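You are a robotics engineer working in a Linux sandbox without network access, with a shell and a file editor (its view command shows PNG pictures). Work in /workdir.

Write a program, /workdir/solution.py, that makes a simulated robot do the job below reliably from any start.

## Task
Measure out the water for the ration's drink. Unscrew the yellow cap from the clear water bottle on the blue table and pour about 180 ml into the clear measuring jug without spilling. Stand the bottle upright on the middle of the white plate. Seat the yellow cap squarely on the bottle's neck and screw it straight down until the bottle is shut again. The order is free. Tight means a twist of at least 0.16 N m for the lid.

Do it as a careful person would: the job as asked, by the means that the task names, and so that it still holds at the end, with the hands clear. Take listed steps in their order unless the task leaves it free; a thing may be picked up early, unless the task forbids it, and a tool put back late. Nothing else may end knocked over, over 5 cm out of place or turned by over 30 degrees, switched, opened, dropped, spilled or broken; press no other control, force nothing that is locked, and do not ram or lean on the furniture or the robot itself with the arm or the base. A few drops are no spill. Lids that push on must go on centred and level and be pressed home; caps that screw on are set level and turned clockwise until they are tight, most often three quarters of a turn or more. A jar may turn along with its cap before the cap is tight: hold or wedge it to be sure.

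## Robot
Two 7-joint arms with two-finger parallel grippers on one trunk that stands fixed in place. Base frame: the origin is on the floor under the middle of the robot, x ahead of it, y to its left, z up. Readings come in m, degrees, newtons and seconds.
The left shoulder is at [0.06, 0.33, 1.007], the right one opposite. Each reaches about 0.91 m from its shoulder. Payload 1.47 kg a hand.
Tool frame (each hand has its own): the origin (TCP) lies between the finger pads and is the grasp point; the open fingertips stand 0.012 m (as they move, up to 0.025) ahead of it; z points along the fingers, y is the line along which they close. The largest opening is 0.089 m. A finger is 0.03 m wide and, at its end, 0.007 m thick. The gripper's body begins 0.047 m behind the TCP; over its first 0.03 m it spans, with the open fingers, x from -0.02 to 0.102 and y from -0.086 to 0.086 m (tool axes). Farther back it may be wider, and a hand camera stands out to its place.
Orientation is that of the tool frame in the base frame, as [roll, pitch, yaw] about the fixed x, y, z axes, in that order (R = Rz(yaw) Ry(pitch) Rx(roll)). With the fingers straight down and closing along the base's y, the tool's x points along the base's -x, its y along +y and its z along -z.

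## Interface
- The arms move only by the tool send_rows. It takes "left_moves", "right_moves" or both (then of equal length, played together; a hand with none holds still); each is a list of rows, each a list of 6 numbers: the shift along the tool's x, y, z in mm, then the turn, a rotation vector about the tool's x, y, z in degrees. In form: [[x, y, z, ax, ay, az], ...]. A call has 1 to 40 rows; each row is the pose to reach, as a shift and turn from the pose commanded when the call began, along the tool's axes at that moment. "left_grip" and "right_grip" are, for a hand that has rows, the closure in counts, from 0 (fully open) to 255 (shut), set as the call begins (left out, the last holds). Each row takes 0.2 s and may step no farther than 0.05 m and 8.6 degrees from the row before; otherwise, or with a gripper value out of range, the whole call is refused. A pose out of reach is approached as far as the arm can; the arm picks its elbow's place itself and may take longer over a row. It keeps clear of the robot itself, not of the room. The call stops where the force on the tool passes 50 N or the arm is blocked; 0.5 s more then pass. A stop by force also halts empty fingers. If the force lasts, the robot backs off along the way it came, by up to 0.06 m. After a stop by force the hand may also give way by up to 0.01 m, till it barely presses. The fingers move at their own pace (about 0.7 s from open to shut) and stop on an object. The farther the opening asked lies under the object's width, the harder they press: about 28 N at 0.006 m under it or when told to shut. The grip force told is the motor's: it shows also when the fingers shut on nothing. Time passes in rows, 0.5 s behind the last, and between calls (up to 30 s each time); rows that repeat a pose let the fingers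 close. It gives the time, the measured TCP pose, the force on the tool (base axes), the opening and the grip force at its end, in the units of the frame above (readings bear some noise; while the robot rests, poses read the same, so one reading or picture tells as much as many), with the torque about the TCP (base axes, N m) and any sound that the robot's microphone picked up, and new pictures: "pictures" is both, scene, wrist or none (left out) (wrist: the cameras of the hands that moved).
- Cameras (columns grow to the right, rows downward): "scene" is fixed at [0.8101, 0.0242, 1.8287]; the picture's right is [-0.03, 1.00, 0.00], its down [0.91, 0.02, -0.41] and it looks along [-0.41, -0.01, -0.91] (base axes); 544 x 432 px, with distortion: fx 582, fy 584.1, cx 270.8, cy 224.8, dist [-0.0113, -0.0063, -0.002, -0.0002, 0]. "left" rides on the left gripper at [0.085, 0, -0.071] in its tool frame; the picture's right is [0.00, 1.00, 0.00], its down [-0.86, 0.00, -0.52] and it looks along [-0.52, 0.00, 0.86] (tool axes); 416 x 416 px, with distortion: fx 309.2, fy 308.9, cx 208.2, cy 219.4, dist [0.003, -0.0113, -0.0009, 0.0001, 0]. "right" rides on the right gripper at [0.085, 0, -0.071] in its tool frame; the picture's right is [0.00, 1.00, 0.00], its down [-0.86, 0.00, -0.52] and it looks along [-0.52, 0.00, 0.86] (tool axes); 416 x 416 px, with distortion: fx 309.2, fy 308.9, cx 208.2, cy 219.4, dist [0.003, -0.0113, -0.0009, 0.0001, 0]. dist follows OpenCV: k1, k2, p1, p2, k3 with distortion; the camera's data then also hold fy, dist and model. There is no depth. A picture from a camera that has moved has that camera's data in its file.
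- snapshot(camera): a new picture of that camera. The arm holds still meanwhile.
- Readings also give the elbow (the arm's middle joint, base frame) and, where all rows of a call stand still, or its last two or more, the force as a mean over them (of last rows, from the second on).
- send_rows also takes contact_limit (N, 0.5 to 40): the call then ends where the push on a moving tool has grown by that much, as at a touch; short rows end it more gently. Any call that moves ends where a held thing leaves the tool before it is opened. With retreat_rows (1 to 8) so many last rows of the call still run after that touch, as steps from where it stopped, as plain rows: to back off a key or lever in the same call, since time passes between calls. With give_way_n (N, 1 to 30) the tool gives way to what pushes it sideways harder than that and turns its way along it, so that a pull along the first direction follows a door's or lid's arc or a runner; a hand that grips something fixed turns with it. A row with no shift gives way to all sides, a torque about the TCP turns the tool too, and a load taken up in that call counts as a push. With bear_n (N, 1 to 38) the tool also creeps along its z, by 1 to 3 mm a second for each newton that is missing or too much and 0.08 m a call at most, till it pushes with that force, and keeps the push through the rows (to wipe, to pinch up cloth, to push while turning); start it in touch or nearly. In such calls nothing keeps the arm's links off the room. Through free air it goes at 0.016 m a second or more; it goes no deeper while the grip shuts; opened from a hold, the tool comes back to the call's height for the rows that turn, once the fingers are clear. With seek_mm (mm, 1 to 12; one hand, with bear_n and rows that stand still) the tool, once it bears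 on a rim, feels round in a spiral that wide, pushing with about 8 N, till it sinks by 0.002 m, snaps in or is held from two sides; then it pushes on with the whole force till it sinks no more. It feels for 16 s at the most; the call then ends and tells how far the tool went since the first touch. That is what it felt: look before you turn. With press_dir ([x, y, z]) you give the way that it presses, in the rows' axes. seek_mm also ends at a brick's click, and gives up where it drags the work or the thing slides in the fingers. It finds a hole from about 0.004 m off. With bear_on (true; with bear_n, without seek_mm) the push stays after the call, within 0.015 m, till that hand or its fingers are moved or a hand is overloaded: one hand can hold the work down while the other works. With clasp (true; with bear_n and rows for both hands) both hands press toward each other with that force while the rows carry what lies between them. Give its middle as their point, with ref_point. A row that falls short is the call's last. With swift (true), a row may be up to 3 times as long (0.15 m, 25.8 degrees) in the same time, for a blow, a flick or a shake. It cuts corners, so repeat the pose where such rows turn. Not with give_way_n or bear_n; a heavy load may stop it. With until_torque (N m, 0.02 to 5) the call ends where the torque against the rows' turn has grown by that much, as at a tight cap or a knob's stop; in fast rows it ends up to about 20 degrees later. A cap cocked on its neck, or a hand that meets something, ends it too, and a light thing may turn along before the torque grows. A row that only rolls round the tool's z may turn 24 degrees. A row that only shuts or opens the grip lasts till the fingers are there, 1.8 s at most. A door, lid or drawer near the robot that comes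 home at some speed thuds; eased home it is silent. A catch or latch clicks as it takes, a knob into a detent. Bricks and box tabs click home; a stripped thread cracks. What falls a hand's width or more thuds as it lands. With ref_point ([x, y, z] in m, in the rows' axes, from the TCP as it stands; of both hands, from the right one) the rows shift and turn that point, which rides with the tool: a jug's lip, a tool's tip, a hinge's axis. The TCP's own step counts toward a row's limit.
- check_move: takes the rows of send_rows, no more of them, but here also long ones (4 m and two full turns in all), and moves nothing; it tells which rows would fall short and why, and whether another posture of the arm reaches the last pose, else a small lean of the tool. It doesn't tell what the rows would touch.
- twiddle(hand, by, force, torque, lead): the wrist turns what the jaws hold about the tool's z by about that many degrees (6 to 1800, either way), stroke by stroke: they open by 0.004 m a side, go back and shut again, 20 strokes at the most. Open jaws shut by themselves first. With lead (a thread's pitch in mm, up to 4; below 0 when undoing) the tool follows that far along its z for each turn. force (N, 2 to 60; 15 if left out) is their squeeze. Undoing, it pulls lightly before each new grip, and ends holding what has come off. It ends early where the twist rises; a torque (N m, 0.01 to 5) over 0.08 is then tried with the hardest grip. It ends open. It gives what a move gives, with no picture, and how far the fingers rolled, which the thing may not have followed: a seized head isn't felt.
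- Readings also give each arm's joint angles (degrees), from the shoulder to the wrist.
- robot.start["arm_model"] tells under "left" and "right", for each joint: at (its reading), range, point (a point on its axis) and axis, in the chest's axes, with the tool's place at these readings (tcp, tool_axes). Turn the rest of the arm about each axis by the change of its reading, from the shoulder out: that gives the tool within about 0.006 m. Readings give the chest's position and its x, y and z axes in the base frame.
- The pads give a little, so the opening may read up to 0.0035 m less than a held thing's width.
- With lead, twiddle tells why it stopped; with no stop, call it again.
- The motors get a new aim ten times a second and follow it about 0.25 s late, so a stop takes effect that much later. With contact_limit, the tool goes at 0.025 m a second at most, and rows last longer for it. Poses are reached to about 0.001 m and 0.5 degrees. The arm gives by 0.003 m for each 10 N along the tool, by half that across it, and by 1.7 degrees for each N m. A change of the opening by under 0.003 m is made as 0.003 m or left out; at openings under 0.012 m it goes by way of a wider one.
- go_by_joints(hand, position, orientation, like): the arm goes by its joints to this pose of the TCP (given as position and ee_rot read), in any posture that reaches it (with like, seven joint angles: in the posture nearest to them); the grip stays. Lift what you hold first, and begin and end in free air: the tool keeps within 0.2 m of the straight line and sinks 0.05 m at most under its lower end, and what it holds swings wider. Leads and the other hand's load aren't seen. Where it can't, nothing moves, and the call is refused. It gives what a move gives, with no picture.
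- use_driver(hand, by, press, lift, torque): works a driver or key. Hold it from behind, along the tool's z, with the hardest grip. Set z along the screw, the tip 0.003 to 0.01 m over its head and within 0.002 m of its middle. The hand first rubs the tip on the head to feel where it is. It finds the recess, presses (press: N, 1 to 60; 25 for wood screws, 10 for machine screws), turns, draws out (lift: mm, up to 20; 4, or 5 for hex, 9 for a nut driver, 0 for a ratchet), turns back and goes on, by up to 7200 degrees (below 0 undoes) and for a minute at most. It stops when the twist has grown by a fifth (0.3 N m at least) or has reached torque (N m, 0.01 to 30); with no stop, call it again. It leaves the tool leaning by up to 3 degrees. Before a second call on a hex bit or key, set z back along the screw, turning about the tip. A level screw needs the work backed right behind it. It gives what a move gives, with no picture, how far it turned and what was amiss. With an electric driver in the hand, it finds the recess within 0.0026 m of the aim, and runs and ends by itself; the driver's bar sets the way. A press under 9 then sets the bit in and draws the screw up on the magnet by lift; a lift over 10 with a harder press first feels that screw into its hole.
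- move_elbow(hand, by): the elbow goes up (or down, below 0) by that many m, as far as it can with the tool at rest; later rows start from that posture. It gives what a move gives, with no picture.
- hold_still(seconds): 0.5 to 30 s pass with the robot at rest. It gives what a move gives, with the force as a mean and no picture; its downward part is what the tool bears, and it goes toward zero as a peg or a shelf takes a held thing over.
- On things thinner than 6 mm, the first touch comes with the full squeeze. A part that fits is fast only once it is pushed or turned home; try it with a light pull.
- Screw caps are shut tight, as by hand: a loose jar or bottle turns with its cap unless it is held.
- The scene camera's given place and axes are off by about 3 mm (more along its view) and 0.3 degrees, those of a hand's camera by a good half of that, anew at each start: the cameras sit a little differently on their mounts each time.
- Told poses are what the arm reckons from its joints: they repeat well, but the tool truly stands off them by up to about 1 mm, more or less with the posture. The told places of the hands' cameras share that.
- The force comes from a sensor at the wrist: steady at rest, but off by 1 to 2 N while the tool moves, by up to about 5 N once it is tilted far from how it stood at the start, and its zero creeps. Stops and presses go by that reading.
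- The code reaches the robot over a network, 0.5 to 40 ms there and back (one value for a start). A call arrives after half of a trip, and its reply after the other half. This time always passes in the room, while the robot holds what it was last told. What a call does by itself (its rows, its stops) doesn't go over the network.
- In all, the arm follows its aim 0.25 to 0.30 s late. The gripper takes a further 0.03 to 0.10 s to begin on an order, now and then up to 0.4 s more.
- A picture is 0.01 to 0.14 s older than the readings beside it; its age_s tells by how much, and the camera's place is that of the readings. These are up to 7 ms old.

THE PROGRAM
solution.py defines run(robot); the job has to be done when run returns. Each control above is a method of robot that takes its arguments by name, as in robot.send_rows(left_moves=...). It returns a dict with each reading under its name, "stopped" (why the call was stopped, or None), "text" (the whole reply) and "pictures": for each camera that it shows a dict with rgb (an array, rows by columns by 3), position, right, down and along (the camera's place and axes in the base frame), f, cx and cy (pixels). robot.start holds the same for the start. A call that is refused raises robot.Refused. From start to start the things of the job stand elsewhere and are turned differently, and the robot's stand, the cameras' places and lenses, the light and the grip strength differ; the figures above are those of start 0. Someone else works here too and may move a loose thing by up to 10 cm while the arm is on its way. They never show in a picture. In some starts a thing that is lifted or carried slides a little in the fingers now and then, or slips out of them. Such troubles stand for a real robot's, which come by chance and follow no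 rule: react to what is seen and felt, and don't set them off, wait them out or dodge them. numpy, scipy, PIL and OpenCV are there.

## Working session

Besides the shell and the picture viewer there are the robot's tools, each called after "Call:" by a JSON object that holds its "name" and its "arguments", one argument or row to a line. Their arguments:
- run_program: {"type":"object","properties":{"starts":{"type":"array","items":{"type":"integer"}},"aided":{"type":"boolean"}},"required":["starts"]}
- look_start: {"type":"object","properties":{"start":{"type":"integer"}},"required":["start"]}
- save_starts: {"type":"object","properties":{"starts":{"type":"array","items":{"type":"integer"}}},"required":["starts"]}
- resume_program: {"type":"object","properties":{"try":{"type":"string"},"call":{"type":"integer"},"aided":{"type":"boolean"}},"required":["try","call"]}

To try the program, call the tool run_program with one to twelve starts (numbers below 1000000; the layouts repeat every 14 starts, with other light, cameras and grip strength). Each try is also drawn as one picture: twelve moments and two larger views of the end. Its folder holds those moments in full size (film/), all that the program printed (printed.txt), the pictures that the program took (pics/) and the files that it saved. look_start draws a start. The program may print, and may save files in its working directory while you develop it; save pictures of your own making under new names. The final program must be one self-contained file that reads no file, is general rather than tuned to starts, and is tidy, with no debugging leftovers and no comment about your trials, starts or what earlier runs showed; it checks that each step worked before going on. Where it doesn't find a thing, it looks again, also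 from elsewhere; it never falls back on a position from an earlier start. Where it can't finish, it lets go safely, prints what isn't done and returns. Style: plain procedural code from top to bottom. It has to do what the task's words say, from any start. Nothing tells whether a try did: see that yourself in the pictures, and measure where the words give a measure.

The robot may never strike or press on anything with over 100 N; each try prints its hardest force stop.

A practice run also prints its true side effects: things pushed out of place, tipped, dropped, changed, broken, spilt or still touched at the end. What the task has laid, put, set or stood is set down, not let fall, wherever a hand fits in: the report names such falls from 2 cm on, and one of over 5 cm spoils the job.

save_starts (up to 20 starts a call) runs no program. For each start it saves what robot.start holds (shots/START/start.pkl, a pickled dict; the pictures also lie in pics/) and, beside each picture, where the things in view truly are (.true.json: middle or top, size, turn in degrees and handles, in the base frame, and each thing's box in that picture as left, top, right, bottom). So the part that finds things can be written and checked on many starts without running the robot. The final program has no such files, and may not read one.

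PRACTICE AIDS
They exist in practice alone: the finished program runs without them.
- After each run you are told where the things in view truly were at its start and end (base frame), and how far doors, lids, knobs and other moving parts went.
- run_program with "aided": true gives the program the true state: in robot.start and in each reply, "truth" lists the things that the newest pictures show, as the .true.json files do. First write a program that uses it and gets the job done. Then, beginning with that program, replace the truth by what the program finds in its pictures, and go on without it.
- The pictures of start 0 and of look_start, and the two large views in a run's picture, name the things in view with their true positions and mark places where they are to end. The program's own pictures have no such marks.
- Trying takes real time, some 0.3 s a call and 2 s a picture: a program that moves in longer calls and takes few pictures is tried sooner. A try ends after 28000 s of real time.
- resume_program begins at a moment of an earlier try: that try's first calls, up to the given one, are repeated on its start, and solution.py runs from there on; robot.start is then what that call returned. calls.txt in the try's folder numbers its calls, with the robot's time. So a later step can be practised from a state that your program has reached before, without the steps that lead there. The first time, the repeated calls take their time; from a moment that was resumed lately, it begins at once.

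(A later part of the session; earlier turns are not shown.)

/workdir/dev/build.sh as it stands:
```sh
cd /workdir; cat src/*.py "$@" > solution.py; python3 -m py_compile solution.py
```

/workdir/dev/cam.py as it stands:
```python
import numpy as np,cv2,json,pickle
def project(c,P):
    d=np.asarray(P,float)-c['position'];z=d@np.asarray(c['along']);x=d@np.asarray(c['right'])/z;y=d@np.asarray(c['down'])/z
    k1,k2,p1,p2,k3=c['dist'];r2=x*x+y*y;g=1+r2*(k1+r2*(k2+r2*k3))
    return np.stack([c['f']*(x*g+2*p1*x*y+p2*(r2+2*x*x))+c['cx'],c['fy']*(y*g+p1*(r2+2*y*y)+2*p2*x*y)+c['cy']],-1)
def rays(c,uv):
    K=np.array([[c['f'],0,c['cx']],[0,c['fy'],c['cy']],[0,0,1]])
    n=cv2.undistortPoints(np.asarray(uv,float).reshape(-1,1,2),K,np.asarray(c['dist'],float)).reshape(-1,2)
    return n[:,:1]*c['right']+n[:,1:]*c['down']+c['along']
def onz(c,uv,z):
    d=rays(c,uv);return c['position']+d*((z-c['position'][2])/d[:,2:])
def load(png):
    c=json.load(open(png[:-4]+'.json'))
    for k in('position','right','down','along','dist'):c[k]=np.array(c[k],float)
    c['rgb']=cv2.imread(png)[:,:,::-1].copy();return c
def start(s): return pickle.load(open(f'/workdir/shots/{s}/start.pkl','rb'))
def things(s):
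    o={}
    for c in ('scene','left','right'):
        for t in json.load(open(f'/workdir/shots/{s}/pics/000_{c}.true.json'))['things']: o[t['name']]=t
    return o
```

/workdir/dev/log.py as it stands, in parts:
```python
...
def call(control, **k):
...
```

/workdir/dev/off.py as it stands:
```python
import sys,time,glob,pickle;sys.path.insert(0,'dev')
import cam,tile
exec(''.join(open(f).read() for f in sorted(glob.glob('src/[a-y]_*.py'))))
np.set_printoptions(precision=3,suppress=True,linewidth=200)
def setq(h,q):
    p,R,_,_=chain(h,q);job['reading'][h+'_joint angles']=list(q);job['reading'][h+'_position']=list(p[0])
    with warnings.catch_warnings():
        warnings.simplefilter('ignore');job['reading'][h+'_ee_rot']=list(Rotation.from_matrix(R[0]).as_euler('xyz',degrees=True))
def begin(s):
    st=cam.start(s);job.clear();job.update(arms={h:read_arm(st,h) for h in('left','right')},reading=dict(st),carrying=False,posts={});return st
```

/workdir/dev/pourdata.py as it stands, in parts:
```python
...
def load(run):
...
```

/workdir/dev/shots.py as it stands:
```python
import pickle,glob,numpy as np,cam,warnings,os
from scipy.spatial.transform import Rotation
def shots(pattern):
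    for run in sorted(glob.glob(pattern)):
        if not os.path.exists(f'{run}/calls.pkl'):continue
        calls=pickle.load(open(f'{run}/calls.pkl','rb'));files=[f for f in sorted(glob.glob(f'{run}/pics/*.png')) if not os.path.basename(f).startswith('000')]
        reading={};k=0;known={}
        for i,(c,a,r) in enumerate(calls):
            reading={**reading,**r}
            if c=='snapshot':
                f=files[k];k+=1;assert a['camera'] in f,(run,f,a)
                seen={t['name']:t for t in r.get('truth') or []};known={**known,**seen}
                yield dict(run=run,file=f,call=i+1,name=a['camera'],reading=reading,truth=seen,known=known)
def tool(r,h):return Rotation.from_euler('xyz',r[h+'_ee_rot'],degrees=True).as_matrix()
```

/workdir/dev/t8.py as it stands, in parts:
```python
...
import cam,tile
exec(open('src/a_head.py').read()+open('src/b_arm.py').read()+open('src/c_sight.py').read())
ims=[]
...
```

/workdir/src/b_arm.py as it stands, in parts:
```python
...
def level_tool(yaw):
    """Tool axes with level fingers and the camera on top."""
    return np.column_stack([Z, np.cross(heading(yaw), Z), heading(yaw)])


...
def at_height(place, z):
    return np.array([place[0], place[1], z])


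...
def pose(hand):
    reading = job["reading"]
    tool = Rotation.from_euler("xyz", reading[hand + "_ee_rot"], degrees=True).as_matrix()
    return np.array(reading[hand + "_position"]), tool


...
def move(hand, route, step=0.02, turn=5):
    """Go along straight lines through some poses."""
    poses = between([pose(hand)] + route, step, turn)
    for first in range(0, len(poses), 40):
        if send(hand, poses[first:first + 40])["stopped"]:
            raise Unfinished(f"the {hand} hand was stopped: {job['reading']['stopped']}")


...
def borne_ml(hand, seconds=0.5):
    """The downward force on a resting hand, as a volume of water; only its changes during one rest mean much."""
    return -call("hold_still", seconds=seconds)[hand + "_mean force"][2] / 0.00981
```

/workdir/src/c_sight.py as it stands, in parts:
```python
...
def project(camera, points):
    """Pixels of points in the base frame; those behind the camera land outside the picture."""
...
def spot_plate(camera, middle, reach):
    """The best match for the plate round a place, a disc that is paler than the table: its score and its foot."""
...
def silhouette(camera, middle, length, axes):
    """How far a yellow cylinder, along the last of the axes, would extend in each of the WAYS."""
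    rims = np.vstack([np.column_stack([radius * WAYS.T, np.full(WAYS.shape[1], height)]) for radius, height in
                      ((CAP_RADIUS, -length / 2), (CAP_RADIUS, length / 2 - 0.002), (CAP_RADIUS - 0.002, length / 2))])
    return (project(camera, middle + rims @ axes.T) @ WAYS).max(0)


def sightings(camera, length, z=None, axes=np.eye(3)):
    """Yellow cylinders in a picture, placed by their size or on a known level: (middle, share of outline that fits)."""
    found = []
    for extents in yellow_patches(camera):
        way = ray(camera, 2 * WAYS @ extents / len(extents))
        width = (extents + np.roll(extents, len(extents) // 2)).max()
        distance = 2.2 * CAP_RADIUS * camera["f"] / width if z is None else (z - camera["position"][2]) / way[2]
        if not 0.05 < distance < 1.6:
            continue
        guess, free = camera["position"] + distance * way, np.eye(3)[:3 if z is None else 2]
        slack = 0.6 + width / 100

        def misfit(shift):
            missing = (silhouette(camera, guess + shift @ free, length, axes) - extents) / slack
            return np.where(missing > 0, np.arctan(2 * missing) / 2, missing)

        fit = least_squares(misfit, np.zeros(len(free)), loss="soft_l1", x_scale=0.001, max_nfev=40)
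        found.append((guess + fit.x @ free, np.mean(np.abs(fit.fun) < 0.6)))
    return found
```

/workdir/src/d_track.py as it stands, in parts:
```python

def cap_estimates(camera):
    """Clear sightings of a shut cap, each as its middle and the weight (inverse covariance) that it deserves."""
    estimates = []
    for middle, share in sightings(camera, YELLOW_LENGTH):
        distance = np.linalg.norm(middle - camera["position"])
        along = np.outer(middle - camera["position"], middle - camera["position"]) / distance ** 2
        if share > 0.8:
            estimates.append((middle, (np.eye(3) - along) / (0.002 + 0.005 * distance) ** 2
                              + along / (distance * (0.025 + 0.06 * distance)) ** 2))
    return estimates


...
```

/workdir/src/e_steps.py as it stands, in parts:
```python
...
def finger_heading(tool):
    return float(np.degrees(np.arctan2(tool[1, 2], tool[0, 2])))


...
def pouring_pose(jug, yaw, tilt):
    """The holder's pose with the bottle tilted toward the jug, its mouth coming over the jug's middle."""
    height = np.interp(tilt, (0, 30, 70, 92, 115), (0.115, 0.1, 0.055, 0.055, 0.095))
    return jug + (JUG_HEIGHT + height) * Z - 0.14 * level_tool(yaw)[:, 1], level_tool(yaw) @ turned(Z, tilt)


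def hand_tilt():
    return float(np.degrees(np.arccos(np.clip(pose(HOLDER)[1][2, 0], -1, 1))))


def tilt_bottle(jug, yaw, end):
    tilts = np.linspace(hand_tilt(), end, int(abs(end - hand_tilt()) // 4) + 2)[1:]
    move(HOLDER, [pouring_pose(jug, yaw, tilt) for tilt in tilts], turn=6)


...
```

View /workdir/dev/v.png

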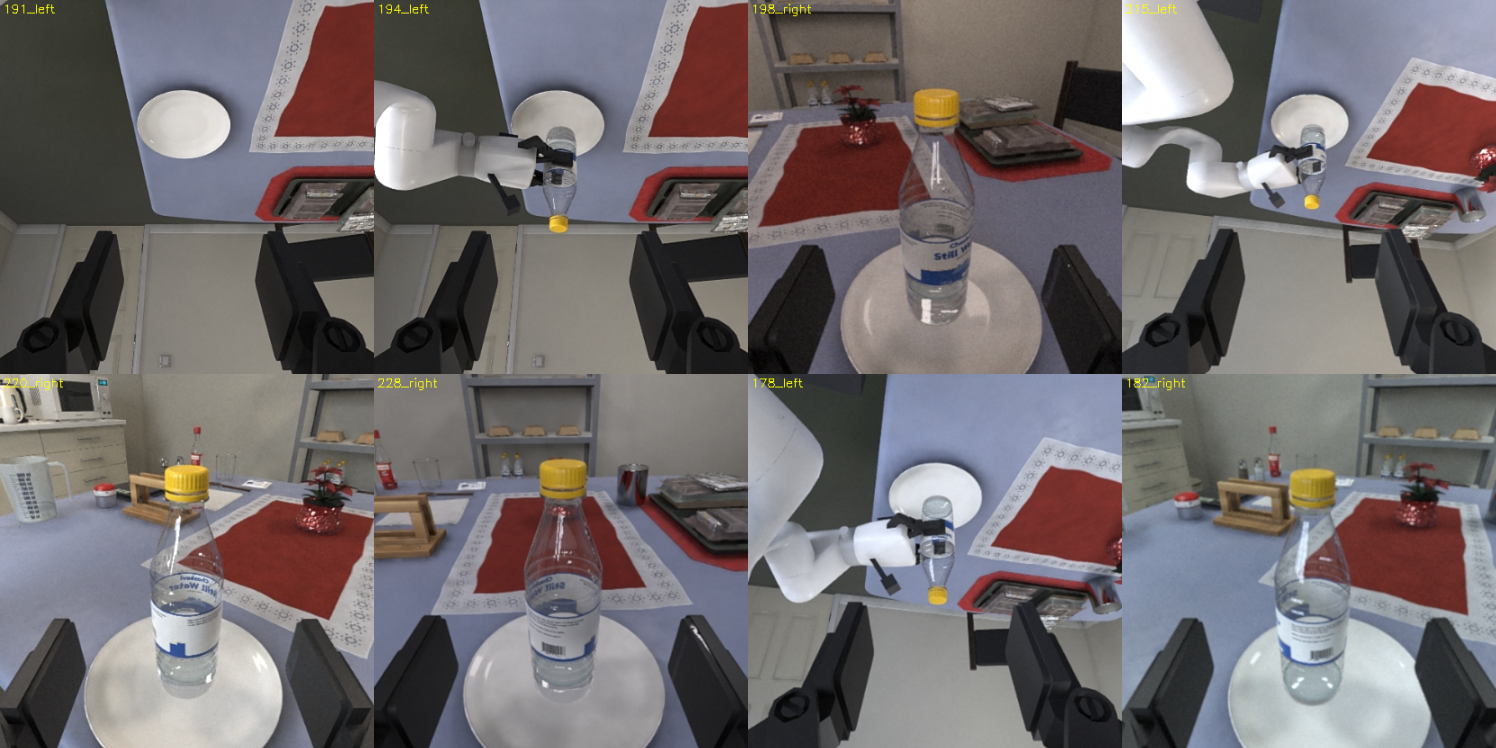

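```bash
cd /workdir && python3 - <<'E'
s=open('src/c_sight.py').read()
old=s[s.index('        slack = 0.6 + width / 100\n'):s.index('def cap_estimates')]
new='''        slack, clear = 0.6 + width / 100, np.ones(len(extents), bool)
        if length == RING_LENGTH:  # its far half shows only through the neck
            nearer = guess - 0.01 * (way - (way @ axes[:, 2]) * axes[:, 2])
            toward = project(camera, nearer) - project(camera, guess)
            slack, clear = 2 * slack, toward @ WAYS > -0.15 * np.linalg.norm(toward)

        def misfit(shift):
            missing = (silhouette(camera, guess + shift @ free, length, axes) - extents)[clear] / slack
            return np.where(missing > 0, np.arctan(2 * missing) / 2, missing)

        fit = least_squares(misfit, np.zeros(len(free)), loss="soft_l1", x_scale=0.001, max_nfev=40)
        found.append((guess + fit.x @ free, np.mean(np.abs(fit.fun) < 0.6)))
    return found


'''
open('src/c_sight.py','w').write(s.replace(old,new))
E
cat > dev/t18.py <<'E'
exec(open('dev/off.py').read())
from shots import *
begin(0);job['table']=0.7495
last={}
for s in shots('runs/01[01]_*'):
    r=s['reading'];last[s['run']]=s
    if s['name']!='left' or 'left_opening' not in r or not 0.028<r['left_opening']<0.034 or 'water bottle' not in s['truth']:continue
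    b=s['truth']['water bottle'];c=cam.load(s['file'])
    if r['left_position'][2]<1.06 and b['tilt']<2:
        mid=np.array([*b['centre'][:2],b['foot_top_z'][0]+RING_MIDDLE])
        print('top ',s['file'],[((1000*(m-mid)).round(1)[:2],round(float(q),2)) for m,q in sightings(c,RING_LENGTH,mid[2])],'free',[((1000*(m-mid)).round(1),round(float(q),2)) for m,q in sightings(c,RING_LENGTH) if q>0.5])
    if b['tilt']>60:
        R=tool(r,'right');p=np.array(r['right_position']);nom=p+(RING_MIDDLE-GRASP_HEIGHT)*R[:,0]
        print('tilt',s['file'],'true',(1000*R.T@(np.array(b['centre'])-p)).round(),[((1000*R.T@(m-nom)).round(),round(float(q),2)) for m,q in sightings(c,RING_LENGTH,nom[2],R[:,[1,2,0]])])
for run,s in last.items():
    if s['name']=='right' and 'side plate' in s['truth']:
        t=np.array(s['truth']['side plate']['centre']);sc,p=spot_plate(cam.load(s['file']),t+[0.02,0.01,0],0.12);print(run,round(sc,2),(1000*(p-t))[:2].round())
E
python3 dev/t18.py
```

```text
tilt runs/010_start1/pics/073_left.png true [19.  0.  1.] [(array([1., 0., 5.]), 0.5), (array([ -14.,   -3., -126.]), 0.0)]
tilt runs/010_start1/pics/130_left.png true [19.  1.  1.] [(array([ 4., -1.,  5.]), 0.85), (array([  -5.,    2., -155.]), 0.0)]
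top  runs/010_start1/pics/146_left.png [(array([1.5, 0.2]), 0.65), (array([-7.2,  5.9]), 0.12), (array([-45.9, -28.5]), 0.06)] free [(array([ 1.1, -0. , -1.2]), 0.67)]
top  runs/010_start1/pics/148_left.png [(array([-4.6,  0.7]), 0.33), (array([ 7.4, -3.3]), 0.12), (array([45.5, 29.8]), 0.02)] free [(array([-1.5,  2.3, -3.3]), 0.67), (array([-14.1,  -8.1,  97.3]), 0.54)]
tilt runs/010_start13/pics/071_left.png true [18. -1.  1.] [(array([2., 0., 0.]), 0.79), (array([ 133.,   24., -108.]), 0.0)]
tilt runs/010_start13/pics/120_left.png true [18.  0.  0.] [(array([ 2., -0.,  1.]), 0.54), (array([ 157.,  -22., -130.]), 0.0)]
top  runs/010_start13/pics/136_left.png [(array([ 0.1, -0.8]), 0.6), (array([ -0.2, -61.7]), 0.04)] free [(array([0.1, 0.6, 3.6]), 0.71)]
top  runs/010_start13/pics/138_left.png [(array([0.4, 0.9]), 0.69), (array([9.7, 8.6]), 0.12), (array([-0.2, 61.5]), 0.02)] free [(array([ 0.4,  2.2, -3.2]), 0.69)]
tilt runs/010_start3/pics/073_left.png true [17.  0. -0.] [(array([-2., -1., -1.]), 1.0), (array([185.,  55.,  27.]), 0.06), (array([127.,  38., -73.]), 0.0)]
tilt runs/010_start3/pics/128_left.png true [17. -0. -0.] [(array([-1.,  0., -1.]), 0.83), (array([217., -18.,  23.]), 0.04), (array([162., -14., -87.]), 0.0)]
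top  runs/010_start3/pics/144_left.png [(array([-1. ,  0.8]), 0.69), (array([ 25.8, -50.8]), 0.02)] free [(array([-1.2,  1.2,  1.2]), 0.69), (array([-7.5, 10.5, 95.1]), 0.67)]
top  runs/010_start3/pics/146_left.png [(array([ 2. , -2.2]), 0.67), (array([-26.4,  44.5]), 0.02), (array([ 84.7, 124.9]), 0.1), (array([-63.2,  89. ]), 0.17)] free [(array([ 2.1, -2.5,  0.8]), 0.62)]
tilt runs/011_start2/pics/084_left.png true [18. -0.  2.] [(array([1., 0., 0.]), 0.79), (array([130.,  26., -99.]), 0.0)]
tilt runs/011_start2/pics/157_left.png true [12. -0.  5.] [(array([-5., -0.,  0.]), 0.75), (array([ 139.,   12., -104.]), 0.0)]
tilt runs/011_start2/pics/200_left.png true [19.  0. 11.] [(array([ 2.,  0., 10.]), 0.77), (array([ 140.,   12., -106.]), 0.0)]
top  runs/011_start2/pics/230_left.png [(array([ 0.2, -0.1]), 0.75), (array([  1.7, -69.3]), 0.02)] free [(array([0.3, 0.4, 1.6]), 0.73), (array([ 1.9,  3.8, 97.6]), 0.56)]
top  runs/011_start2/pics/232_left.png [(array([-0. , -4.3]), 0.29), (array([9. , 6.1]), 0.12), (array([ 1. , 45.8]), 0.02)] free [(array([-0.1,  2.4, -6.9]), 0.69), (array([  3.1, -28.1,  99.2]), 0.56)]
top  runs/011_start2/pics/234_left.png [(array([ 0. , -4.5]), 0.29), (array([9.4, 8.5]), 0.12), (array([ 0.9, 45.8]), 0.02), (array([164.7, 140.3]), 0.17)] free [(array([-0.1,  2.5, -6.8]), 0.69), (array([  3.1, -28.2,  99.3]), 0.58)]
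tilt runs/011_start4/pics/098_left.png true [-19.   1.  -4.] [(array([-38.,  -5., -18.]), 0.38), (array([ 145.,   20., -112.]), 0.0)]
tilt runs/011_start4/pics/168_left.png true [12. -0. 12.] [(array([-5., -0., 15.]), 0.85), (array([ 158.,    1., -115.]), 0.0)]
top  runs/011_start4/pics/201_left.png [(array([1.3, 0.5]), 0.42), (array([ 26., -67.]), 0.04)] free [(array([-1.5,  3.9, 12.3]), 0.62), (array([-14.6,   4.2, 103.9]), 0.54)]
top  runs/011_start4/pics/203_left.png [(array([1.3, 1.5]), 0.42), (array([ 26.1, -66. ]), 0.04)] free [(array([-1.4,  4.9, 12.1]), 0.62), (array([-14.5,   5.2, 103.9]), 0.54)]
tilt runs/011_start5/pics/094_left.png true [19.  0.  4.] [(array([2., 0., 6.]), 0.85), (array([ -12.,   -2., -136.]), 0.0)]
top  runs/011_start5/pics/162_left.png [(array([0.2, 0.5]), 0.48), (array([-0. ,  2.3]), 0.1), (array([ 29.2, -57.9]), 0.02)] free [(array([-1.5,  3.1,  8.7]), 0.65), (array([ 220.7, -316.8, -681.3]), 0.58)]
top  runs/011_start5/pics/164_left.png [(array([-0.9,  0.2]), 0.71), (array([ 7.1, 11.6]), 0.1), (array([-31.8,  44.9]), 0.02), (array([-66.8,  79.9]), 0.17)] free [(array([-0.7, -0.3,  1.3]), 0.69), (array([  6.1, -23.7, 102.2]), 0.52)]
tilt runs/011_start6/pics/093_left.png true [-16.  -0.  -2.] [(array([-33.,  -5.,  -9.]), 0.46), (array([  92.,   15., -129.]), 0.0)]
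tilt runs/011_start6/pics/159_left.png true [19.  1.  8.] [(array([ 4.,  0., 10.]), 0.83), (array([  75.,    5., -150.]), 0.0)]
top  runs/011_start6/pics/190_left.png [(array([0.6, 0.8]), 0.75), (array([-30.6, -57. ]), 0.04)] free [(array([0.7, 1. , 0.5]), 0.75), (array([ 5.8,  4.9, 96.8]), 0.75)]
top  runs/011_start6/pics/193_left.png [(array([-0. , -1.5]), 0.33), (array([13.1,  2.8]), 0.12), (array([29.6, 45.5]), 0.02)] free [(array([ 2. ,  2.2, -5.1]), 0.75)]
tilt runs/011_start7/pics/090_left.png true [19.  1.  2.] [(array([0., 0., 1.]), 0.88), (array([163.,  27., -45.]), 0.0)]
tilt runs/011_start7/pics/156_left.png true [20.  1.  2.] [(array([2., 0., 0.]), 1.0), (array([177.,   7., -48.]), 0.0)]
top  runs/011_start7/pics/192_left.png [(array([-0.5, -0.5]), 0.5), (array([ 28.2, -57.9]), 0.02)] free [(array([-2. ,  2.3,  8.8]), 0.65)]
top  runs/011_start7/pics/195_left.png [(array([ 0.3, -0.8]), 0.58), (array([-31.5,  48.8]), 0.02)] free [(array([ 0.8, -1.9,  3.2]), 0.6)]
tilt runs/011_start8/pics/090_left.png true [18. -1.  2.] [(array([1., 0., 1.]), 0.73), (array([156.,  33., -75.]), 0.0)]
top  runs/011_start8/pics/156_left.png [(array([ 0.7, -1.6]), 0.73), (array([ 1.4, -0.6]), 0.12), (array([  0.9, -64. ]), 0.04)] free [(array([ 0.7, -1.4,  0.6]), 0.73), (array([   0.2, -433.1, -710.5]), 0.62), (array([ 2. , 12.7, 98.5]), 0.62)]
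top  runs/011_start8/pics/159_left.png [(array([1.5, 3. ]), 0.69), (array([0.2, 2.4]), 0.17), (array([-0.1, 62.4]), 0.02)] free [(array([ 1.8,  4.5, -3.8]), 0.73)]
runs/010_start1 0.55 [4. 0.]
runs/010_start13 0.53 [-2. -2.]
runs/010_start3 0.57 [2. 0.]
runs/011_start2 0.0 [-128.  198.]
runs/011_start4 0.0 [-154.  248.]
runs/011_start5 0.59 [2. 0.]
runs/011_start6 0.64 [2. 4.]
runs/011_start7 0.53 [2. 0.]
runs/011_start8 0.51 [2. 2.]Traceback (most recent call last):
  File "<stdin>", line 2, in <module>
ValueError: substring not found
```

```bash
cd /workdir && python3 - <<'E'
s=open('src/c_sight.py').read()
old=s[s.index('        slack = 0.6 + width / 100\n'):]
new='''        slack, clear = 0.6 + width / 100, np.ones(len(extents), bool)
        if length == RING_LENGTH:  # its far half shows only through the neck
            nearer = guess - 0.01 * (way - (way @ axes[:, 2]) * axes[:, 2])
            toward = project(camera, nearer) - project(camera, guess)
            slack, clear = 2 * slack, toward @ WAYS > -0.15 * np.linalg.norm(toward)

        def misfit(shift):
            missing = (silhouette(camera, guess + shift @ free, length, axes) - extents)[clear] / slack
            return np.where(missing > 0, np.arctan(2 * missing) / 2, missing)

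        fit = least_squares(misfit, np.zeros(len(free)), loss="soft_l1", x_scale=0.001, max_nfev=40)
        found.append((guess + fit.x @ free, np.mean(np.abs(fit.fun) < 0.6)))
    return found
'''
open('src/c_sight.py','w').write(s.replace(old,new))
E
python3 dev/t18.py | sed 's/array//g; s/runs.//; s/.pics//'
```

```text
tilt 010_start1/073_left.png true [19.  0.  1.] [(([4., 1., 5.]), 1.0), (([-241.,  -51.,  -80.]), 0.04)]
tilt 010_start1/130_left.png true [19.  1.  1.] [(([ 4., -1.,  5.]), 1.0), (([-238.,   41., -278.]), 0.07)]
top  010_start1/146_left.png [(([1.5, 0.2]), 1.0), (([-23.2, -10.6]), 0.41), (([13.2,  4.9]), 0.07)] free [(([ 1.4,  0.1, -0.4]), 1.0), (([-141.9,  -78.7, -255. ]), 0.81), (([ 7. ,  2.5, 84.3]), 0.85)]
top  010_start1/148_left.png [(([-2.4,  1.6]), 1.0), (([18.1, 14. ]), 0.27), (([-55.4, -38. ]), 0.08)] free [(([-1.7,  2.1, -2.5]), 1.0), (([ 100.2,   61.1, -177.9]), 0.73), (([-9.5, -4.3, 89.3]), 1.0)]
tilt 010_start13/071_left.png true [18. -1.  1.] [(([ 2.,  0., -0.]), 1.0), (([ 774.,  140., -310.]), 0.08)]
tilt 010_start13/120_left.png true [18.  0.  0.] [(([ 2., -0.,  0.]), 1.0), (([ 446.,  -63., -141.]), 0.07)]
top  010_start13/136_left.png [(([ 0.2, -0.9]), 1.0), (([-1., 22.]), 0.07)] free [(([0.2, 1. , 4.7]), 1.0), (([-0.2,  9. , 91.4]), 0.96)]
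top  010_start13/138_left.png [(([0.4, 1. ]), 1.0), (([ 4.9, 27.4]), 0.54), (([ 0.5, -8.4]), 0.07)] free [(([ 0.4,  2. , -2.5]), 1.0), (([   5.7,  116.7, -163.6]), 0.81), (([ 0.1, -3. , 83.5]), 0.96)]
tilt 010_start3/073_left.png true [17.  0. -0.] [(([-2., -1., -1.]), 1.0), (([363., 109.,  12.]), 0.08), (([ 469.,  141., -158.]), 0.08)]
tilt 010_start3/128_left.png true [17. -0. -0.] [(([-2.,  0., -1.]), 1.0), (([441., -36.,   4.]), 0.08), (([ 386.,  -33., -116.]), 0.07)]
top  010_start3/144_left.png [(([-0.9,  0.7]), 1.0), (([-12.,  13.]), 0.07)] free [(([-1.3,  1.4,  2.2]), 1.0), (([-5.2,  3.6, 85.4]), 1.0)]
top  010_start3/146_left.png [(([ 1.9, -2.1]), 1.0), (([  7.3, -16.2]), 0.07), (([ 82.8, 114.5]), 0.3), (([-54.4, 102.8]), 0.37)] free [(([ 1.9, -2. , -0.3]), 1.0), (([ 3.4, -8.4, 82.4]), 0.89), (([-138. ,  227.6, -123.9]), 0.89)]
tilt 011_start2/084_left.png true [18. -0.  2.] [(([1., 0., 0.]), 1.0), (([ 401.,   80., -170.]), 0.08)]
tilt 011_start2/157_left.png true [12. -0.  5.] [(([-5., -0., -0.]), 0.92), (([ 322.,   28., -151.]), 0.07)]
tilt 011_start2/200_left.png true [19.  0. 11.] [(([ 3.,  0., 10.]), 1.0), (([ 324.,   28., -154.]), 0.07)]
top  011_start2/230_left.png [(([ 0.3, -0.1]), 1.0), (([ 1. , 11.1]), 0.07)] free [(([0.3, 0.6, 2.1]), 1.0), (([ 1. , -2.8, 88.7]), 1.0)]
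top  011_start2/232_left.png [(([ 0. , -0.6]), 1.0), (([-0.8, 18.3]), 0.26), (([ -0.2, -28.5]), 0.07)] free [(([-0.1,  2.2, -6.2]), 1.0), (([  5.6,  80. , -99.8]), 0.7), (([  0.8, -18. ,  86.2]), 1.0)]
top  011_start2/234_left.png [(([ 0.1, -0.4]), 1.0), (([-0.6, 18.5]), 0.3), (([ -0.3, -28.5]), 0.07), (([155.6, 127. ]), 0.15)] free [(([-0. ,  2.2, -5.9]), 1.0), (([  5.2,  77.5, -95.8]), 0.7), (([  0.8, -17.7,  85.7]), 1.0), (([126. ,  82.7,  46.5]), 0.7)]
tilt 011_start4/098_left.png true [-19.   1.  -4.] [(([-39.,  -5., -18.]), 0.65), (([ 449.,   60., -196.]), 0.08)]
tilt 011_start4/168_left.png true [12. -0. 12.] [(([-4., -0., 14.]), 1.0), (([ 440.,    2., -155.]), 0.08)]
top  011_start4/201_left.png [(([1.4, 0.8]), 0.85), (([-17.1,   5. ]), 0.07)] free [(([-1.6,  4. , 12.8]), 1.0), (([-10.8,  -6.7,  90.3]), 1.0)]
top  011_start4/203_left.png [(([1.5, 1.8]), 0.85), (([-16.8,   5.8]), 0.07)] free [(([-1.5,  5. , 12.6]), 1.0), (([-10.7,  -5.7,  90.2]), 1.0)]
tilt 011_start5/094_left.png true [19.  0.  4.] [(([2., 0., 6.]), 1.0), (([-154.,  -30., -132.]), 0.08)]
top  011_start5/162_left.png [(([0.3, 0.6]), 0.92), (([ 19.4, -20.5]), 0.35), (([-40.2,  48.4]), 0.08)] free [(([-1.3,  2.9,  7.9]), 1.0), (([ 191.7, -271.2, -566.1]), 1.0), (([-5.8,  1.8, 91.2]), 0.96)]
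top  011_start5/164_left.png [(([-1. ,  0.2]), 1.0), (([-10. ,  22.5]), 0.27), (([ 10. , -28.3]), 0.07), (([-62.6,  90.9]), 0.38)] free [(([-0.7, -0.4,  1.8]), 1.0), (([ -60.3,  135.8, -212.5]), 0.77), (([  2.9, -14.1,  90.1]), 1.0), (([-107.8,  151.9,  -65.2]), 0.81)]
tilt 011_start6/093_left.png true [-16.  -0.  -2.] [(([-34.,  -5.,  -9.]), 0.56), (([ 446.,   71., -256.]), 0.08)]
tilt 011_start6/159_left.png true [19.  1.  8.] [(([ 3.,  0., 11.]), 0.96), (([ 371.,   21., -263.]), 0.08)]
top  011_start6/190_left.png [(([0.6, 0.8]), 1.0), (([12.9, 15.7]), 0.07)] free [(([0.6, 0.8, 0.1]), 1.0), (([ 4.1,  1.3, 91.4]), 0.96)]
top  011_start6/193_left.png [(([1. , 0.3]), 1.0), (([10.1, 18.8]), 0.3), (([ -9.9, -21.8]), 0.07)] free [(([ 2.1,  2.2, -5. ]), 1.0), (([  50.9,   82.2, -126.7]), 0.74), (([ -4.9, -14.2,  89.5]), 0.89)]
tilt 011_start7/090_left.png true [19.  1.  2.] [(([1., 0., 1.]), 1.0), (([ 538.,   88., -108.]), 0.07)]
tilt 011_start7/156_left.png true [20.  1.  2.] [(([1., 0., 0.]), 1.0), (([ 826.,   32., -104.]), 0.08)]
top  011_start7/192_left.png [(([-0.3, -0.4]), 0.88), (([-14.5,  14.4]), 0.07)] free [(([-2. ,  2.3,  9. ]), 1.0), (([-6.6,  2.6, 90.9]), 1.0)]
top  011_start7/195_left.png [(([ 0.2, -0.8]), 1.0), (([  6.9, -18.5]), 0.07)] free [(([ 0.9, -2. ,  3.5]), 1.0), (([  2.2, -10.2,  88.1]), 0.96)]
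tilt 011_start8/090_left.png true [18. -1.  2.] [(([1., 0., 1.]), 1.0), (([ 548.,  115., -153.]), 0.08)]
top  011_start8/156_left.png [(([ 0.7, -1.7]), 1.0), (([  0.8, -30.8]), 0.33), (([ 0.6, 17. ]), 0.07)] free [(([ 0.7, -0.9,  1.9]), 1.0), (([   0.3, -390.2, -626.8]), 1.0), (([ 0.6,  4.6, 88.2]), 1.0)]
top  011_start8/159_left.png [(([1.6, 3. ]), 1.0), (([ 1.7, 30.8]), 0.48), (([ 0.5, -5.2]), 0.07)] free [(([ 1.7,  4.7, -4.1]), 1.0), (([   3.6,  163.7, -232.8]), 0.81), (([ 0.5, -1.3, 81.3]), 0.96)]
010_start1 0.55 [4. 0.]
010_start13 0.53 [-2. -2.]
010_start3 0.57 [2. 0.]
011_start2 0.0 [-128.  198.]
011_start4 0.0 [-154.  248.]
011_start5 0.59 [2. 0.]
011_start6 0.64 [2. 4.]
011_start7 0.53 [2. 0.]
011_start8 0.51 [2. 2.]
```

```bash
cd /workdir && grep -n "carry\|find_jug\|bring" runs/011_start8/log.txt | sed -n 4,9p; cat > dev/spill.sh <<'E'
cd /workdir; cat > dev/exp.py <<EOF
def run(robot):
    job.update(robot=robot, reading=robot.start)
    call("hold_still",seconds=0.5)
    p,R=pose(HOLDER);yaw=finger_heading(R)
    aim=at_height(p+0.02*level_tool(yaw)[:,1],0.7495)
    move(HOLDER,[pouring_pose(aim,yaw,0)])
    tilt_bottle(aim,yaw,78)
    call("hold_still",seconds=1)
    t0=job["reading"]["time_s"]
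    if $1>87: tilt_bottle(aim,yaw,$1)
    else: move(HOLDER,[pouring_pose(aim,yaw,$1)],turn=8.5)
    t1=job["reading"]["time_s"];o=[]
    for k in range(min($2,12)): o.append(round(borne_ml(HOLDER)))
    rest=$2-12
    while rest>0: o.append(round(borne_ml(HOLDER,min(rest,16)-0.5)));rest-=16
    tl=hand_tilt();t2=job["reading"]["time_s"]
    tilt_bottle(aim,yaw,60)
    print("DATA",round(tl,2),round(t1-t0,1),round(t2-t1,1),o)
EOF
sh dev/build.sh dev/exp.py
E
sh dev/spill.sh 86 44
```

```text
24:find_jug 70 jug err [ 1.5  1.8 -0.4] 0.88
25:carry 71-73 t 119.0  L [ 31  -4 -25  83  -3 101 140] R [  67   23  -10  111  144   52 -152]
26:find_jug 73 jug err [ 0.   0.3 -0.4] 0.88
27:find_jug 75 jug err [ 1.5  1.8 -0.4] 0.67
28:bring_to_jug 68-76 t 123.7 
30:carry 110-111 t 169.6  L [ 31  -4 -25  83  -3 101 140] R [  28   41  -30  119  104  104 -153]
```

Call:
{"name": "resume_program", "arguments": {
  "try": "011_start8",
  "call": 73,
  "aided": true
}}

```text
start 8: the program ran to its end; ended at 175 s after 20 calls; force stops 0; side effects: water bottle tipped; spilled 72 ml or g; water bottle is still touched; water bottle/cap is still touched; something was spilt; picture: runs/015_start8/film.png
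truly, at the start (base frame, m): water bottle middle [0.536, -0.078, 0.856], turned -88.0 degrees; measuring jug middle [0.51, 0.283, 0.822], turned -36.0 degrees; side plate middle [0.721, -0.277, 0.76], turned -102.0 degrees; lid middle [0.536, -0.078, 0.96], turned -88.0 degrees
truly, at the end (base frame, m): water bottle middle [0.258, 0.316, 0.969], turned -91.0 degrees; measuring jug middle [0.51, 0.283, 0.822], turned -36.0 degrees; side plate middle [0.721, -0.277, 0.76], turned -102.0 degrees; lid middle [0.489, 0.302, 1.173], turned -131.0 degrees; dial middle [0.622, 0.339, 0.798], turned to 0.0 degrees (shut 0.0, open 355.0); kitchen timer middle [0.622, 0.339, 0.767], turned -45.0 degrees
truly, parts that move: dial turns from 0 (shut) to 355 (open) degrees: 0 at the start, 0 to 0 on the way, 0 at the end; kitchen scale tare button slides from 0 (shut) to 2 (open) mm: -0 at the start, -0 to -0 on the way, -0 at the end
DATA 86.0 0.7 44.1 [-44, -57, -67, -73, -78, -86, -92, -97, -96, -98, -102, -101, -98, -92]
```

```bash
cd /workdir && sh dev/spill.sh 86 2
```

```text
(no output)
```

Call:
{"name": "resume_program", "arguments": {
  "try": "011_start8",
  "call": 73
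}}

```text
start 8: the program ran to its end; ended at 133 s after 8 calls; force stops 0; side effects: water bottle tipped; spilled 42 ml or g; water bottle is still touched; water bottle/cap is still touched; something was spilt; picture: runs/016_start8/film.png
truly, at the start (base frame, m): water bottle middle [0.536, -0.078, 0.856], turned -88.0 degrees; measuring jug middle [0.51, 0.283, 0.822], turned -36.0 degrees; side plate middle [0.721, -0.277, 0.76], turned -102.0 degrees; lid middle [0.536, -0.078, 0.96], turned -88.0 degrees
truly, at the end (base frame, m): water bottle middle [0.258, 0.314, 0.969], turned -90.0 degrees; measuring jug middle [0.51, 0.283, 0.822], turned -36.0 degrees; side plate middle [0.721, -0.277, 0.76], turned -102.0 degrees; lid middle [0.489, 0.302, 1.173], turned -131.0 degrees; dial middle [0.622, 0.339, 0.798], turned to 0.0 degrees (shut 0.0, open 355.0); kitchen timer middle [0.622, 0.339, 0.767], turned -45.0 degrees
truly, parts that move: dial turns from 0 (shut) to 355 (open) degrees: 0 at the start, 0 to 0 on the way, 0 at the end; kitchen scale tare button slides from 0 (shut) to 2 (open) mm: -0 at the start, -0 to -0 on the way, -0 at the end
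DATA 86.0 0.8 2.0 [-46, -59]
```

```bash
cd /workdir && sh dev/spill.sh 86 6
```

```text
(no output)
```

Call:
{"name": "resume_program", "arguments": {
  "try": "011_start8",
  "call": 73
}}

```text
start 8: the program ran to its end; ended at 137 s after 12 calls; force stops 0; side effects: water bottle tipped; spilled 60 ml or g; water bottle is still touched; water bottle/cap is still touched; something was spilt; picture: runs/017_start8/film.png
truly, at the start (base frame, m): water bottle middle [0.536, -0.078, 0.856], turned -88.0 degrees; measuring jug middle [0.51, 0.283, 0.822], turned -36.0 degrees; side plate middle [0.721, -0.277, 0.76], turned -102.0 degrees; lid middle [0.536, -0.078, 0.96], turned -88.0 degrees
truly, at the end (base frame, m): water bottle middle [0.259, 0.316, 0.969], turned -92.0 degrees; measuring jug middle [0.51, 0.283, 0.822], turned -36.0 degrees; side plate middle [0.721, -0.277, 0.76], turned -102.0 degrees; lid middle [0.489, 0.302, 1.173], turned -131.0 degrees; dial middle [0.622, 0.339, 0.798], turned to 0.0 degrees (shut 0.0, open 355.0); kitchen timer middle [0.622, 0.339, 0.767], turned -45.0 degrees
truly, parts that move: dial turns from 0 (shut) to 355 (open) degrees: 0 at the start, 0 to 0 on the way, 0 at the end; kitchen scale tare button slides from 0 (shut) to 2 (open) mm: -0 at the start, -0 to -0 on the way, -0 at the end
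DATA 86.1 0.8 6.0 [-46, -59, -69, -76, -82, -88]
```

```bash
cd /workdir && sh dev/spill.sh 86 12
```

```text
(no output)
```

Call:
{"name": "resume_program", "arguments": {
  "try": "011_start8",
  "call": 73
}}

```text
start 8: the program ran to its end; ended at 143 s after 18 calls; force stops 0; side effects: water bottle tipped; spilled 67 ml or g; water bottle is still touched; water bottle/cap is still touched; something was spilt; picture: runs/018_start8/film.png
truly, at the start (base frame, m): water bottle middle [0.536, -0.078, 0.856], turned -88.0 degrees; measuring jug middle [0.51, 0.283, 0.822], turned -36.0 degrees; side plate middle [0.721, -0.277, 0.76], turned -102.0 degrees; lid middle [0.536, -0.078, 0.96], turned -88.0 degrees
truly, at the end (base frame, m): water bottle middle [0.258, 0.316, 0.969], turned -92.0 degrees; measuring jug middle [0.51, 0.283, 0.822], turned -36.0 degrees; side plate middle [0.721, -0.277, 0.76], turned -102.0 degrees; lid middle [0.489, 0.302, 1.173], turned -131.0 degrees; dial middle [0.622, 0.339, 0.798], turned to 0.0 degrees (shut 0.0, open 355.0); kitchen timer middle [0.622, 0.339, 0.767], turned -45.0 degrees
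truly, parts that move: dial turns from 0 (shut) to 355 (open) degrees: 0 at the start, 0 to 0 on the way, 0 at the end; kitchen scale tare button slides from 0 (shut) to 2 (open) mm: -0 at the start, -0 to -0 on the way, -0 at the end
DATA 86.0 0.8 12.1 [-46, -59, -69, -76, -82, -88, -93, -98, -98, -99, -102, -101]
```

```bash
cd /workdir && sh dev/spill.sh 84 28
```

```text
(no output)
```

Call:
{"name": "resume_program", "arguments": {
  "try": "011_start8",
  "call": 73
}}

```text
start 8: the program ran to its end; ended at 159 s after 19 calls; force stops 0; side effects: water bottle tipped; spilled 20 ml or g; water bottle is still touched; water bottle/cap is still touched; something was spilt; picture: runs/019_start8/film.png
truly, at the start (base frame, m): water bottle middle [0.536, -0.078, 0.856], turned -88.0 degrees; measuring jug middle [0.51, 0.283, 0.822], turned -36.0 degrees; side plate middle [0.721, -0.277, 0.76], turned -102.0 degrees; lid middle [0.536, -0.078, 0.96], turned -88.0 degrees
truly, at the end (base frame, m): water bottle middle [0.258, 0.316, 0.969], turned -91.0 degrees; measuring jug middle [0.51, 0.283, 0.822], turned -36.0 degrees; side plate middle [0.721, -0.277, 0.76], turned -102.0 degrees; lid middle [0.489, 0.302, 1.173], turned -131.0 degrees; dial middle [0.622, 0.339, 0.798], turned to 0.0 degrees (shut 0.0, open 355.0); kitchen timer middle [0.622, 0.339, 0.767], turned -45.0 degrees
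truly, parts that move: dial turns from 0 (shut) to 355 (open) degrees: 0 at the start, 0 to 0 on the way, 0 at the end; kitchen scale tare button slides from 0 (shut) to 2 (open) mm: -0 at the start, -0 to -0 on the way, -0 at the end
DATA 83.9 0.8 28.1 [-29, -32, -36, -38, -40, -43, -46, -49, -47, -48, -51, -50, -44]
```

```bash
cd /workdir && sh dev/spill.sh 89 28
```

```text
(no output)
```

Call:
{"name": "resume_program", "arguments": {
  "try": "011_start8",
  "call": 73
}}

```text
start 8: the program ran to its end; ended at 159 s after 19 calls; force stops 0; side effects: water bottle tipped; spilled 137 ml or g; water bottle is still touched; water bottle/cap is still touched; something was spilt; picture: runs/020_start8/film.png
truly, at the start (base frame, m): water bottle middle [0.536, -0.078, 0.856], turned -88.0 degrees; measuring jug middle [0.51, 0.283, 0.822], turned -36.0 degrees; side plate middle [0.721, -0.277, 0.76], turned -102.0 degrees; lid middle [0.536, -0.078, 0.96], turned -88.0 degrees
truly, at the end (base frame, m): water bottle middle [0.258, 0.316, 0.969], turned -92.0 degrees; measuring jug middle [0.51, 0.283, 0.822], turned -36.0 degrees; side plate middle [0.721, -0.277, 0.76], turned -102.0 degrees; lid middle [0.489, 0.302, 1.173], turned -131.0 degrees; dial middle [0.622, 0.339, 0.798], turned to 0.0 degrees (shut 0.0, open 355.0); kitchen timer middle [0.622, 0.339, 0.767], turned -45.0 degrees
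truly, parts that move: dial turns from 0 (shut) to 355 (open) degrees: 0 at the start, 0 to 0 on the way, 0 at the end; kitchen scale tare button slides from 0 (shut) to 2 (open) mm: -0 at the start, -0 to -0 on the way, -0 at the end
DATA 89.0 1.2 28.1 [-49, -76, -98, -109, -116, -127, -134, -139, -139, -144, -144, -145, -143]
```

```bash
cd /workdir && sh dev/spill.sh 92 28
```

```text
(no output)
```

Call:
{"name": "resume_program", "arguments": {
  "try": "011_start8",
  "call": 73
}}

```text
start 8: the program ran to its end; ended at 160 s after 19 calls; force stops 0; side effects: water bottle tipped; spilled 191 ml or g; water bottle is still touched; water bottle/cap is still touched; something was spilt; picture: runs/021_start8/film.png
truly, at the start (base frame, m): water bottle middle [0.536, -0.078, 0.856], turned -88.0 degrees; measuring jug middle [0.51, 0.283, 0.822], turned -36.0 degrees; side plate middle [0.721, -0.277, 0.76], turned -102.0 degrees; lid middle [0.536, -0.078, 0.96], turned -88.0 degrees
truly, at the end (base frame, m): water bottle middle [0.258, 0.316, 0.969], turned -92.0 degrees; measuring jug middle [0.51, 0.283, 0.822], turned -36.0 degrees; side plate middle [0.721, -0.277, 0.76], turned -102.0 degrees; lid middle [0.489, 0.302, 1.173], turned -131.0 degrees; dial middle [0.622, 0.339, 0.798], turned to 0.0 degrees (shut 0.0, open 355.0); kitchen timer middle [0.622, 0.339, 0.767], turned -45.0 degrees
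truly, parts that move: dial turns from 0 (shut) to 355 (open) degrees: 0 at the start, 0 to 0 on the way, 0 at the end; kitchen scale tare button slides from 0 (shut) to 2 (open) mm: -0 at the start, -0 to -0 on the way, -0 at the end
DATA 91.9 1.3 28.1 [-71, -111, -137, -151, -160, -172, -180, -183, -185, -190, -191, -190, -189]
```

```bash
cd /workdir && sh dev/spill.sh 95 28
```

```text
(no output)
```

Call:
{"name": "resume_program", "arguments": {
  "try": "011_start8",
  "call": 73
}}

```text
start 8: the program ran to its end; ended at 160 s after 19 calls; force stops 0; side effects: water bottle tipped; spilled 245 ml or g; water bottle is still touched; water bottle/cap is still touched; something was spilt; picture: runs/022_start8/film.png
truly, at the start (base frame, m): water bottle middle [0.536, -0.078, 0.856], turned -88.0 degrees; measuring jug middle [0.51, 0.283, 0.822], turned -36.0 degrees; side plate middle [0.721, -0.277, 0.76], turned -102.0 degrees; lid middle [0.536, -0.078, 0.96], turned -88.0 degrees
truly, at the end (base frame, m): water bottle middle [0.258, 0.316, 0.969], turned -91.0 degrees; measuring jug middle [0.51, 0.283, 0.822], turned -36.0 degrees; side plate middle [0.721, -0.277, 0.76], turned -102.0 degrees; lid middle [0.489, 0.302, 1.173], turned -131.0 degrees; dial middle [0.622, 0.339, 0.798], turned to 0.0 degrees (shut 0.0, open 355.0); kitchen timer middle [0.622, 0.339, 0.767], turned -45.0 degrees
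truly, parts that move: dial turns from 0 (shut) to 355 (open) degrees: 0 at the start, 0 to 0 on the way, 0 at the end; kitchen scale tare button slides from 0 (shut) to 2 (open) mm: -0 at the start, -0 to -0 on the way, -0 at the end
DATA 95.3 1.5 28.1 [-120, -173, -202, -217, -228, -240, -246, -248, -251, -256, -258, -257, -254]
```

```bash
cd /workdir && sh dev/spill.sh 98 28
```

```text
(no output)
```

Call:
{"name": "resume_program", "arguments": {
  "try": "011_start8",
  "call": 73
}}

```text
start 8: the program ran to its end; ended at 160 s after 19 calls; force stops 0; side effects: water bottle tipped; spilled 271 ml or g; water bottle is still touched; water bottle/cap is still touched; something was spilt; picture: runs/023_start8/film.png
truly, at the start (base frame, m): water bottle middle [0.536, -0.078, 0.856], turned -88.0 degrees; measuring jug middle [0.51, 0.283, 0.822], turned -36.0 degrees; side plate middle [0.721, -0.277, 0.76], turned -102.0 degrees; lid middle [0.536, -0.078, 0.96], turned -88.0 degrees
truly, at the end (base frame, m): water bottle middle [0.258, 0.315, 0.969], turned -90.0 degrees; measuring jug middle [0.51, 0.283, 0.822], turned -36.0 degrees; side plate middle [0.721, -0.277, 0.76], turned -102.0 degrees; lid middle [0.489, 0.302, 1.173], turned -131.0 degrees; dial middle [0.622, 0.339, 0.798], turned to 0.0 degrees (shut 0.0, open 355.0); kitchen timer middle [0.622, 0.339, 0.767], turned -45.0 degrees
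truly, parts that move: dial turns from 0 (shut) to 355 (open) degrees: 0 at the start, 0 to 0 on the way, 0 at the end; kitchen scale tare button slides from 0 (shut) to 2 (open) mm: -0 at the start, -0 to -0 on the way, -0 at the end
DATA 97.9 1.7 28.1 [-158, -216, -244, -258, -269, -276, -282, -282, -283, -286, -286, -287, -283]
```

```bash
cd /workdir && sh dev/spill.sh 102 28
```

```text
(no output)
```

Call:
{"name": "resume_program", "arguments": {
  "try": "011_start8",
  "call": 73
}}

```text
start 8: the program ran to its end; ended at 161 s after 19 calls; force stops 0; side effects: water bottle tipped; spilled 289 ml or g; water bottle is still touched; water bottle/cap is still touched; something was spilt; picture: runs/024_start8/film.png
truly, at the start (base frame, m): water bottle middle [0.536, -0.078, 0.856], turned -88.0 degrees; measuring jug middle [0.51, 0.283, 0.822], turned -36.0 degrees; side plate middle [0.721, -0.277, 0.76], turned -102.0 degrees; lid middle [0.536, -0.078, 0.96], turned -88.0 degrees
truly, at the end (base frame, m): water bottle middle [0.258, 0.316, 0.968], turned -89.0 degrees; measuring jug middle [0.51, 0.283, 0.822], turned -36.0 degrees; side plate middle [0.721, -0.277, 0.76], turned -102.0 degrees; lid middle [0.489, 0.302, 1.173], turned -131.0 degrees; dial middle [0.622, 0.339, 0.798], turned to 0.0 degrees (shut 0.0, open 355.0); kitchen timer middle [0.622, 0.339, 0.767], turned -45.0 degrees
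truly, parts that move: dial turns from 0 (shut) to 355 (open) degrees: 0 at the start, 0 to 0 on the way, 0 at the end; kitchen scale tare button slides from 0 (shut) to 2 (open) mm: -0 at the start, -0 to -0 on the way, -0 at the end
DATA 102.1 1.9 28.1 [-203, -262, -281, -287, -294, -298, -301, -298, -302, -302, -302, -302, -295]
```

```bash
cd /workdir && sh dev/spill.sh 115 28
```

```text
(no output)
```

Call:
{"name": "resume_program", "arguments": {
  "try": "011_start8",
  "call": 73
}}

```text
start 8: the program ran to its end; ended at 162 s after 19 calls; force stops 0; side effects: water bottle tipped; spilled 301 ml or g; water bottle is still touched; water bottle/cap is still touched; something was spilt; picture: runs/025_start8/film.png
truly, at the start (base frame, m): water bottle middle [0.536, -0.078, 0.856], turned -88.0 degrees; measuring jug middle [0.51, 0.283, 0.822], turned -36.0 degrees; side plate middle [0.721, -0.277, 0.76], turned -102.0 degrees; lid middle [0.536, -0.078, 0.96], turned -88.0 degrees
truly, at the end (base frame, m): water bottle middle [0.258, 0.316, 0.969], turned -91.0 degrees; measuring jug middle [0.51, 0.283, 0.822], turned -36.0 degrees; side plate middle [0.721, -0.277, 0.76], turned -102.0 degrees; lid middle [0.489, 0.302, 1.173], turned -131.0 degrees; dial middle [0.622, 0.339, 0.798], turned to 0.0 degrees (shut 0.0, open 355.0); kitchen timer middle [0.622, 0.339, 0.767], turned -45.0 degrees
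truly, parts that move: dial turns from 0 (shut) to 355 (open) degrees: 0 at the start, 0 to 0 on the way, 0 at the end; kitchen scale tare button slides from 0 (shut) to 2 (open) mm: -0 at the start, -0 to -0 on the way, -0 at the end
DATA 114.8 2.5 28.1 [-285, -321, -322, -324, -328, -330, -328, -327, -330, -330, -328, -328, -322]
```

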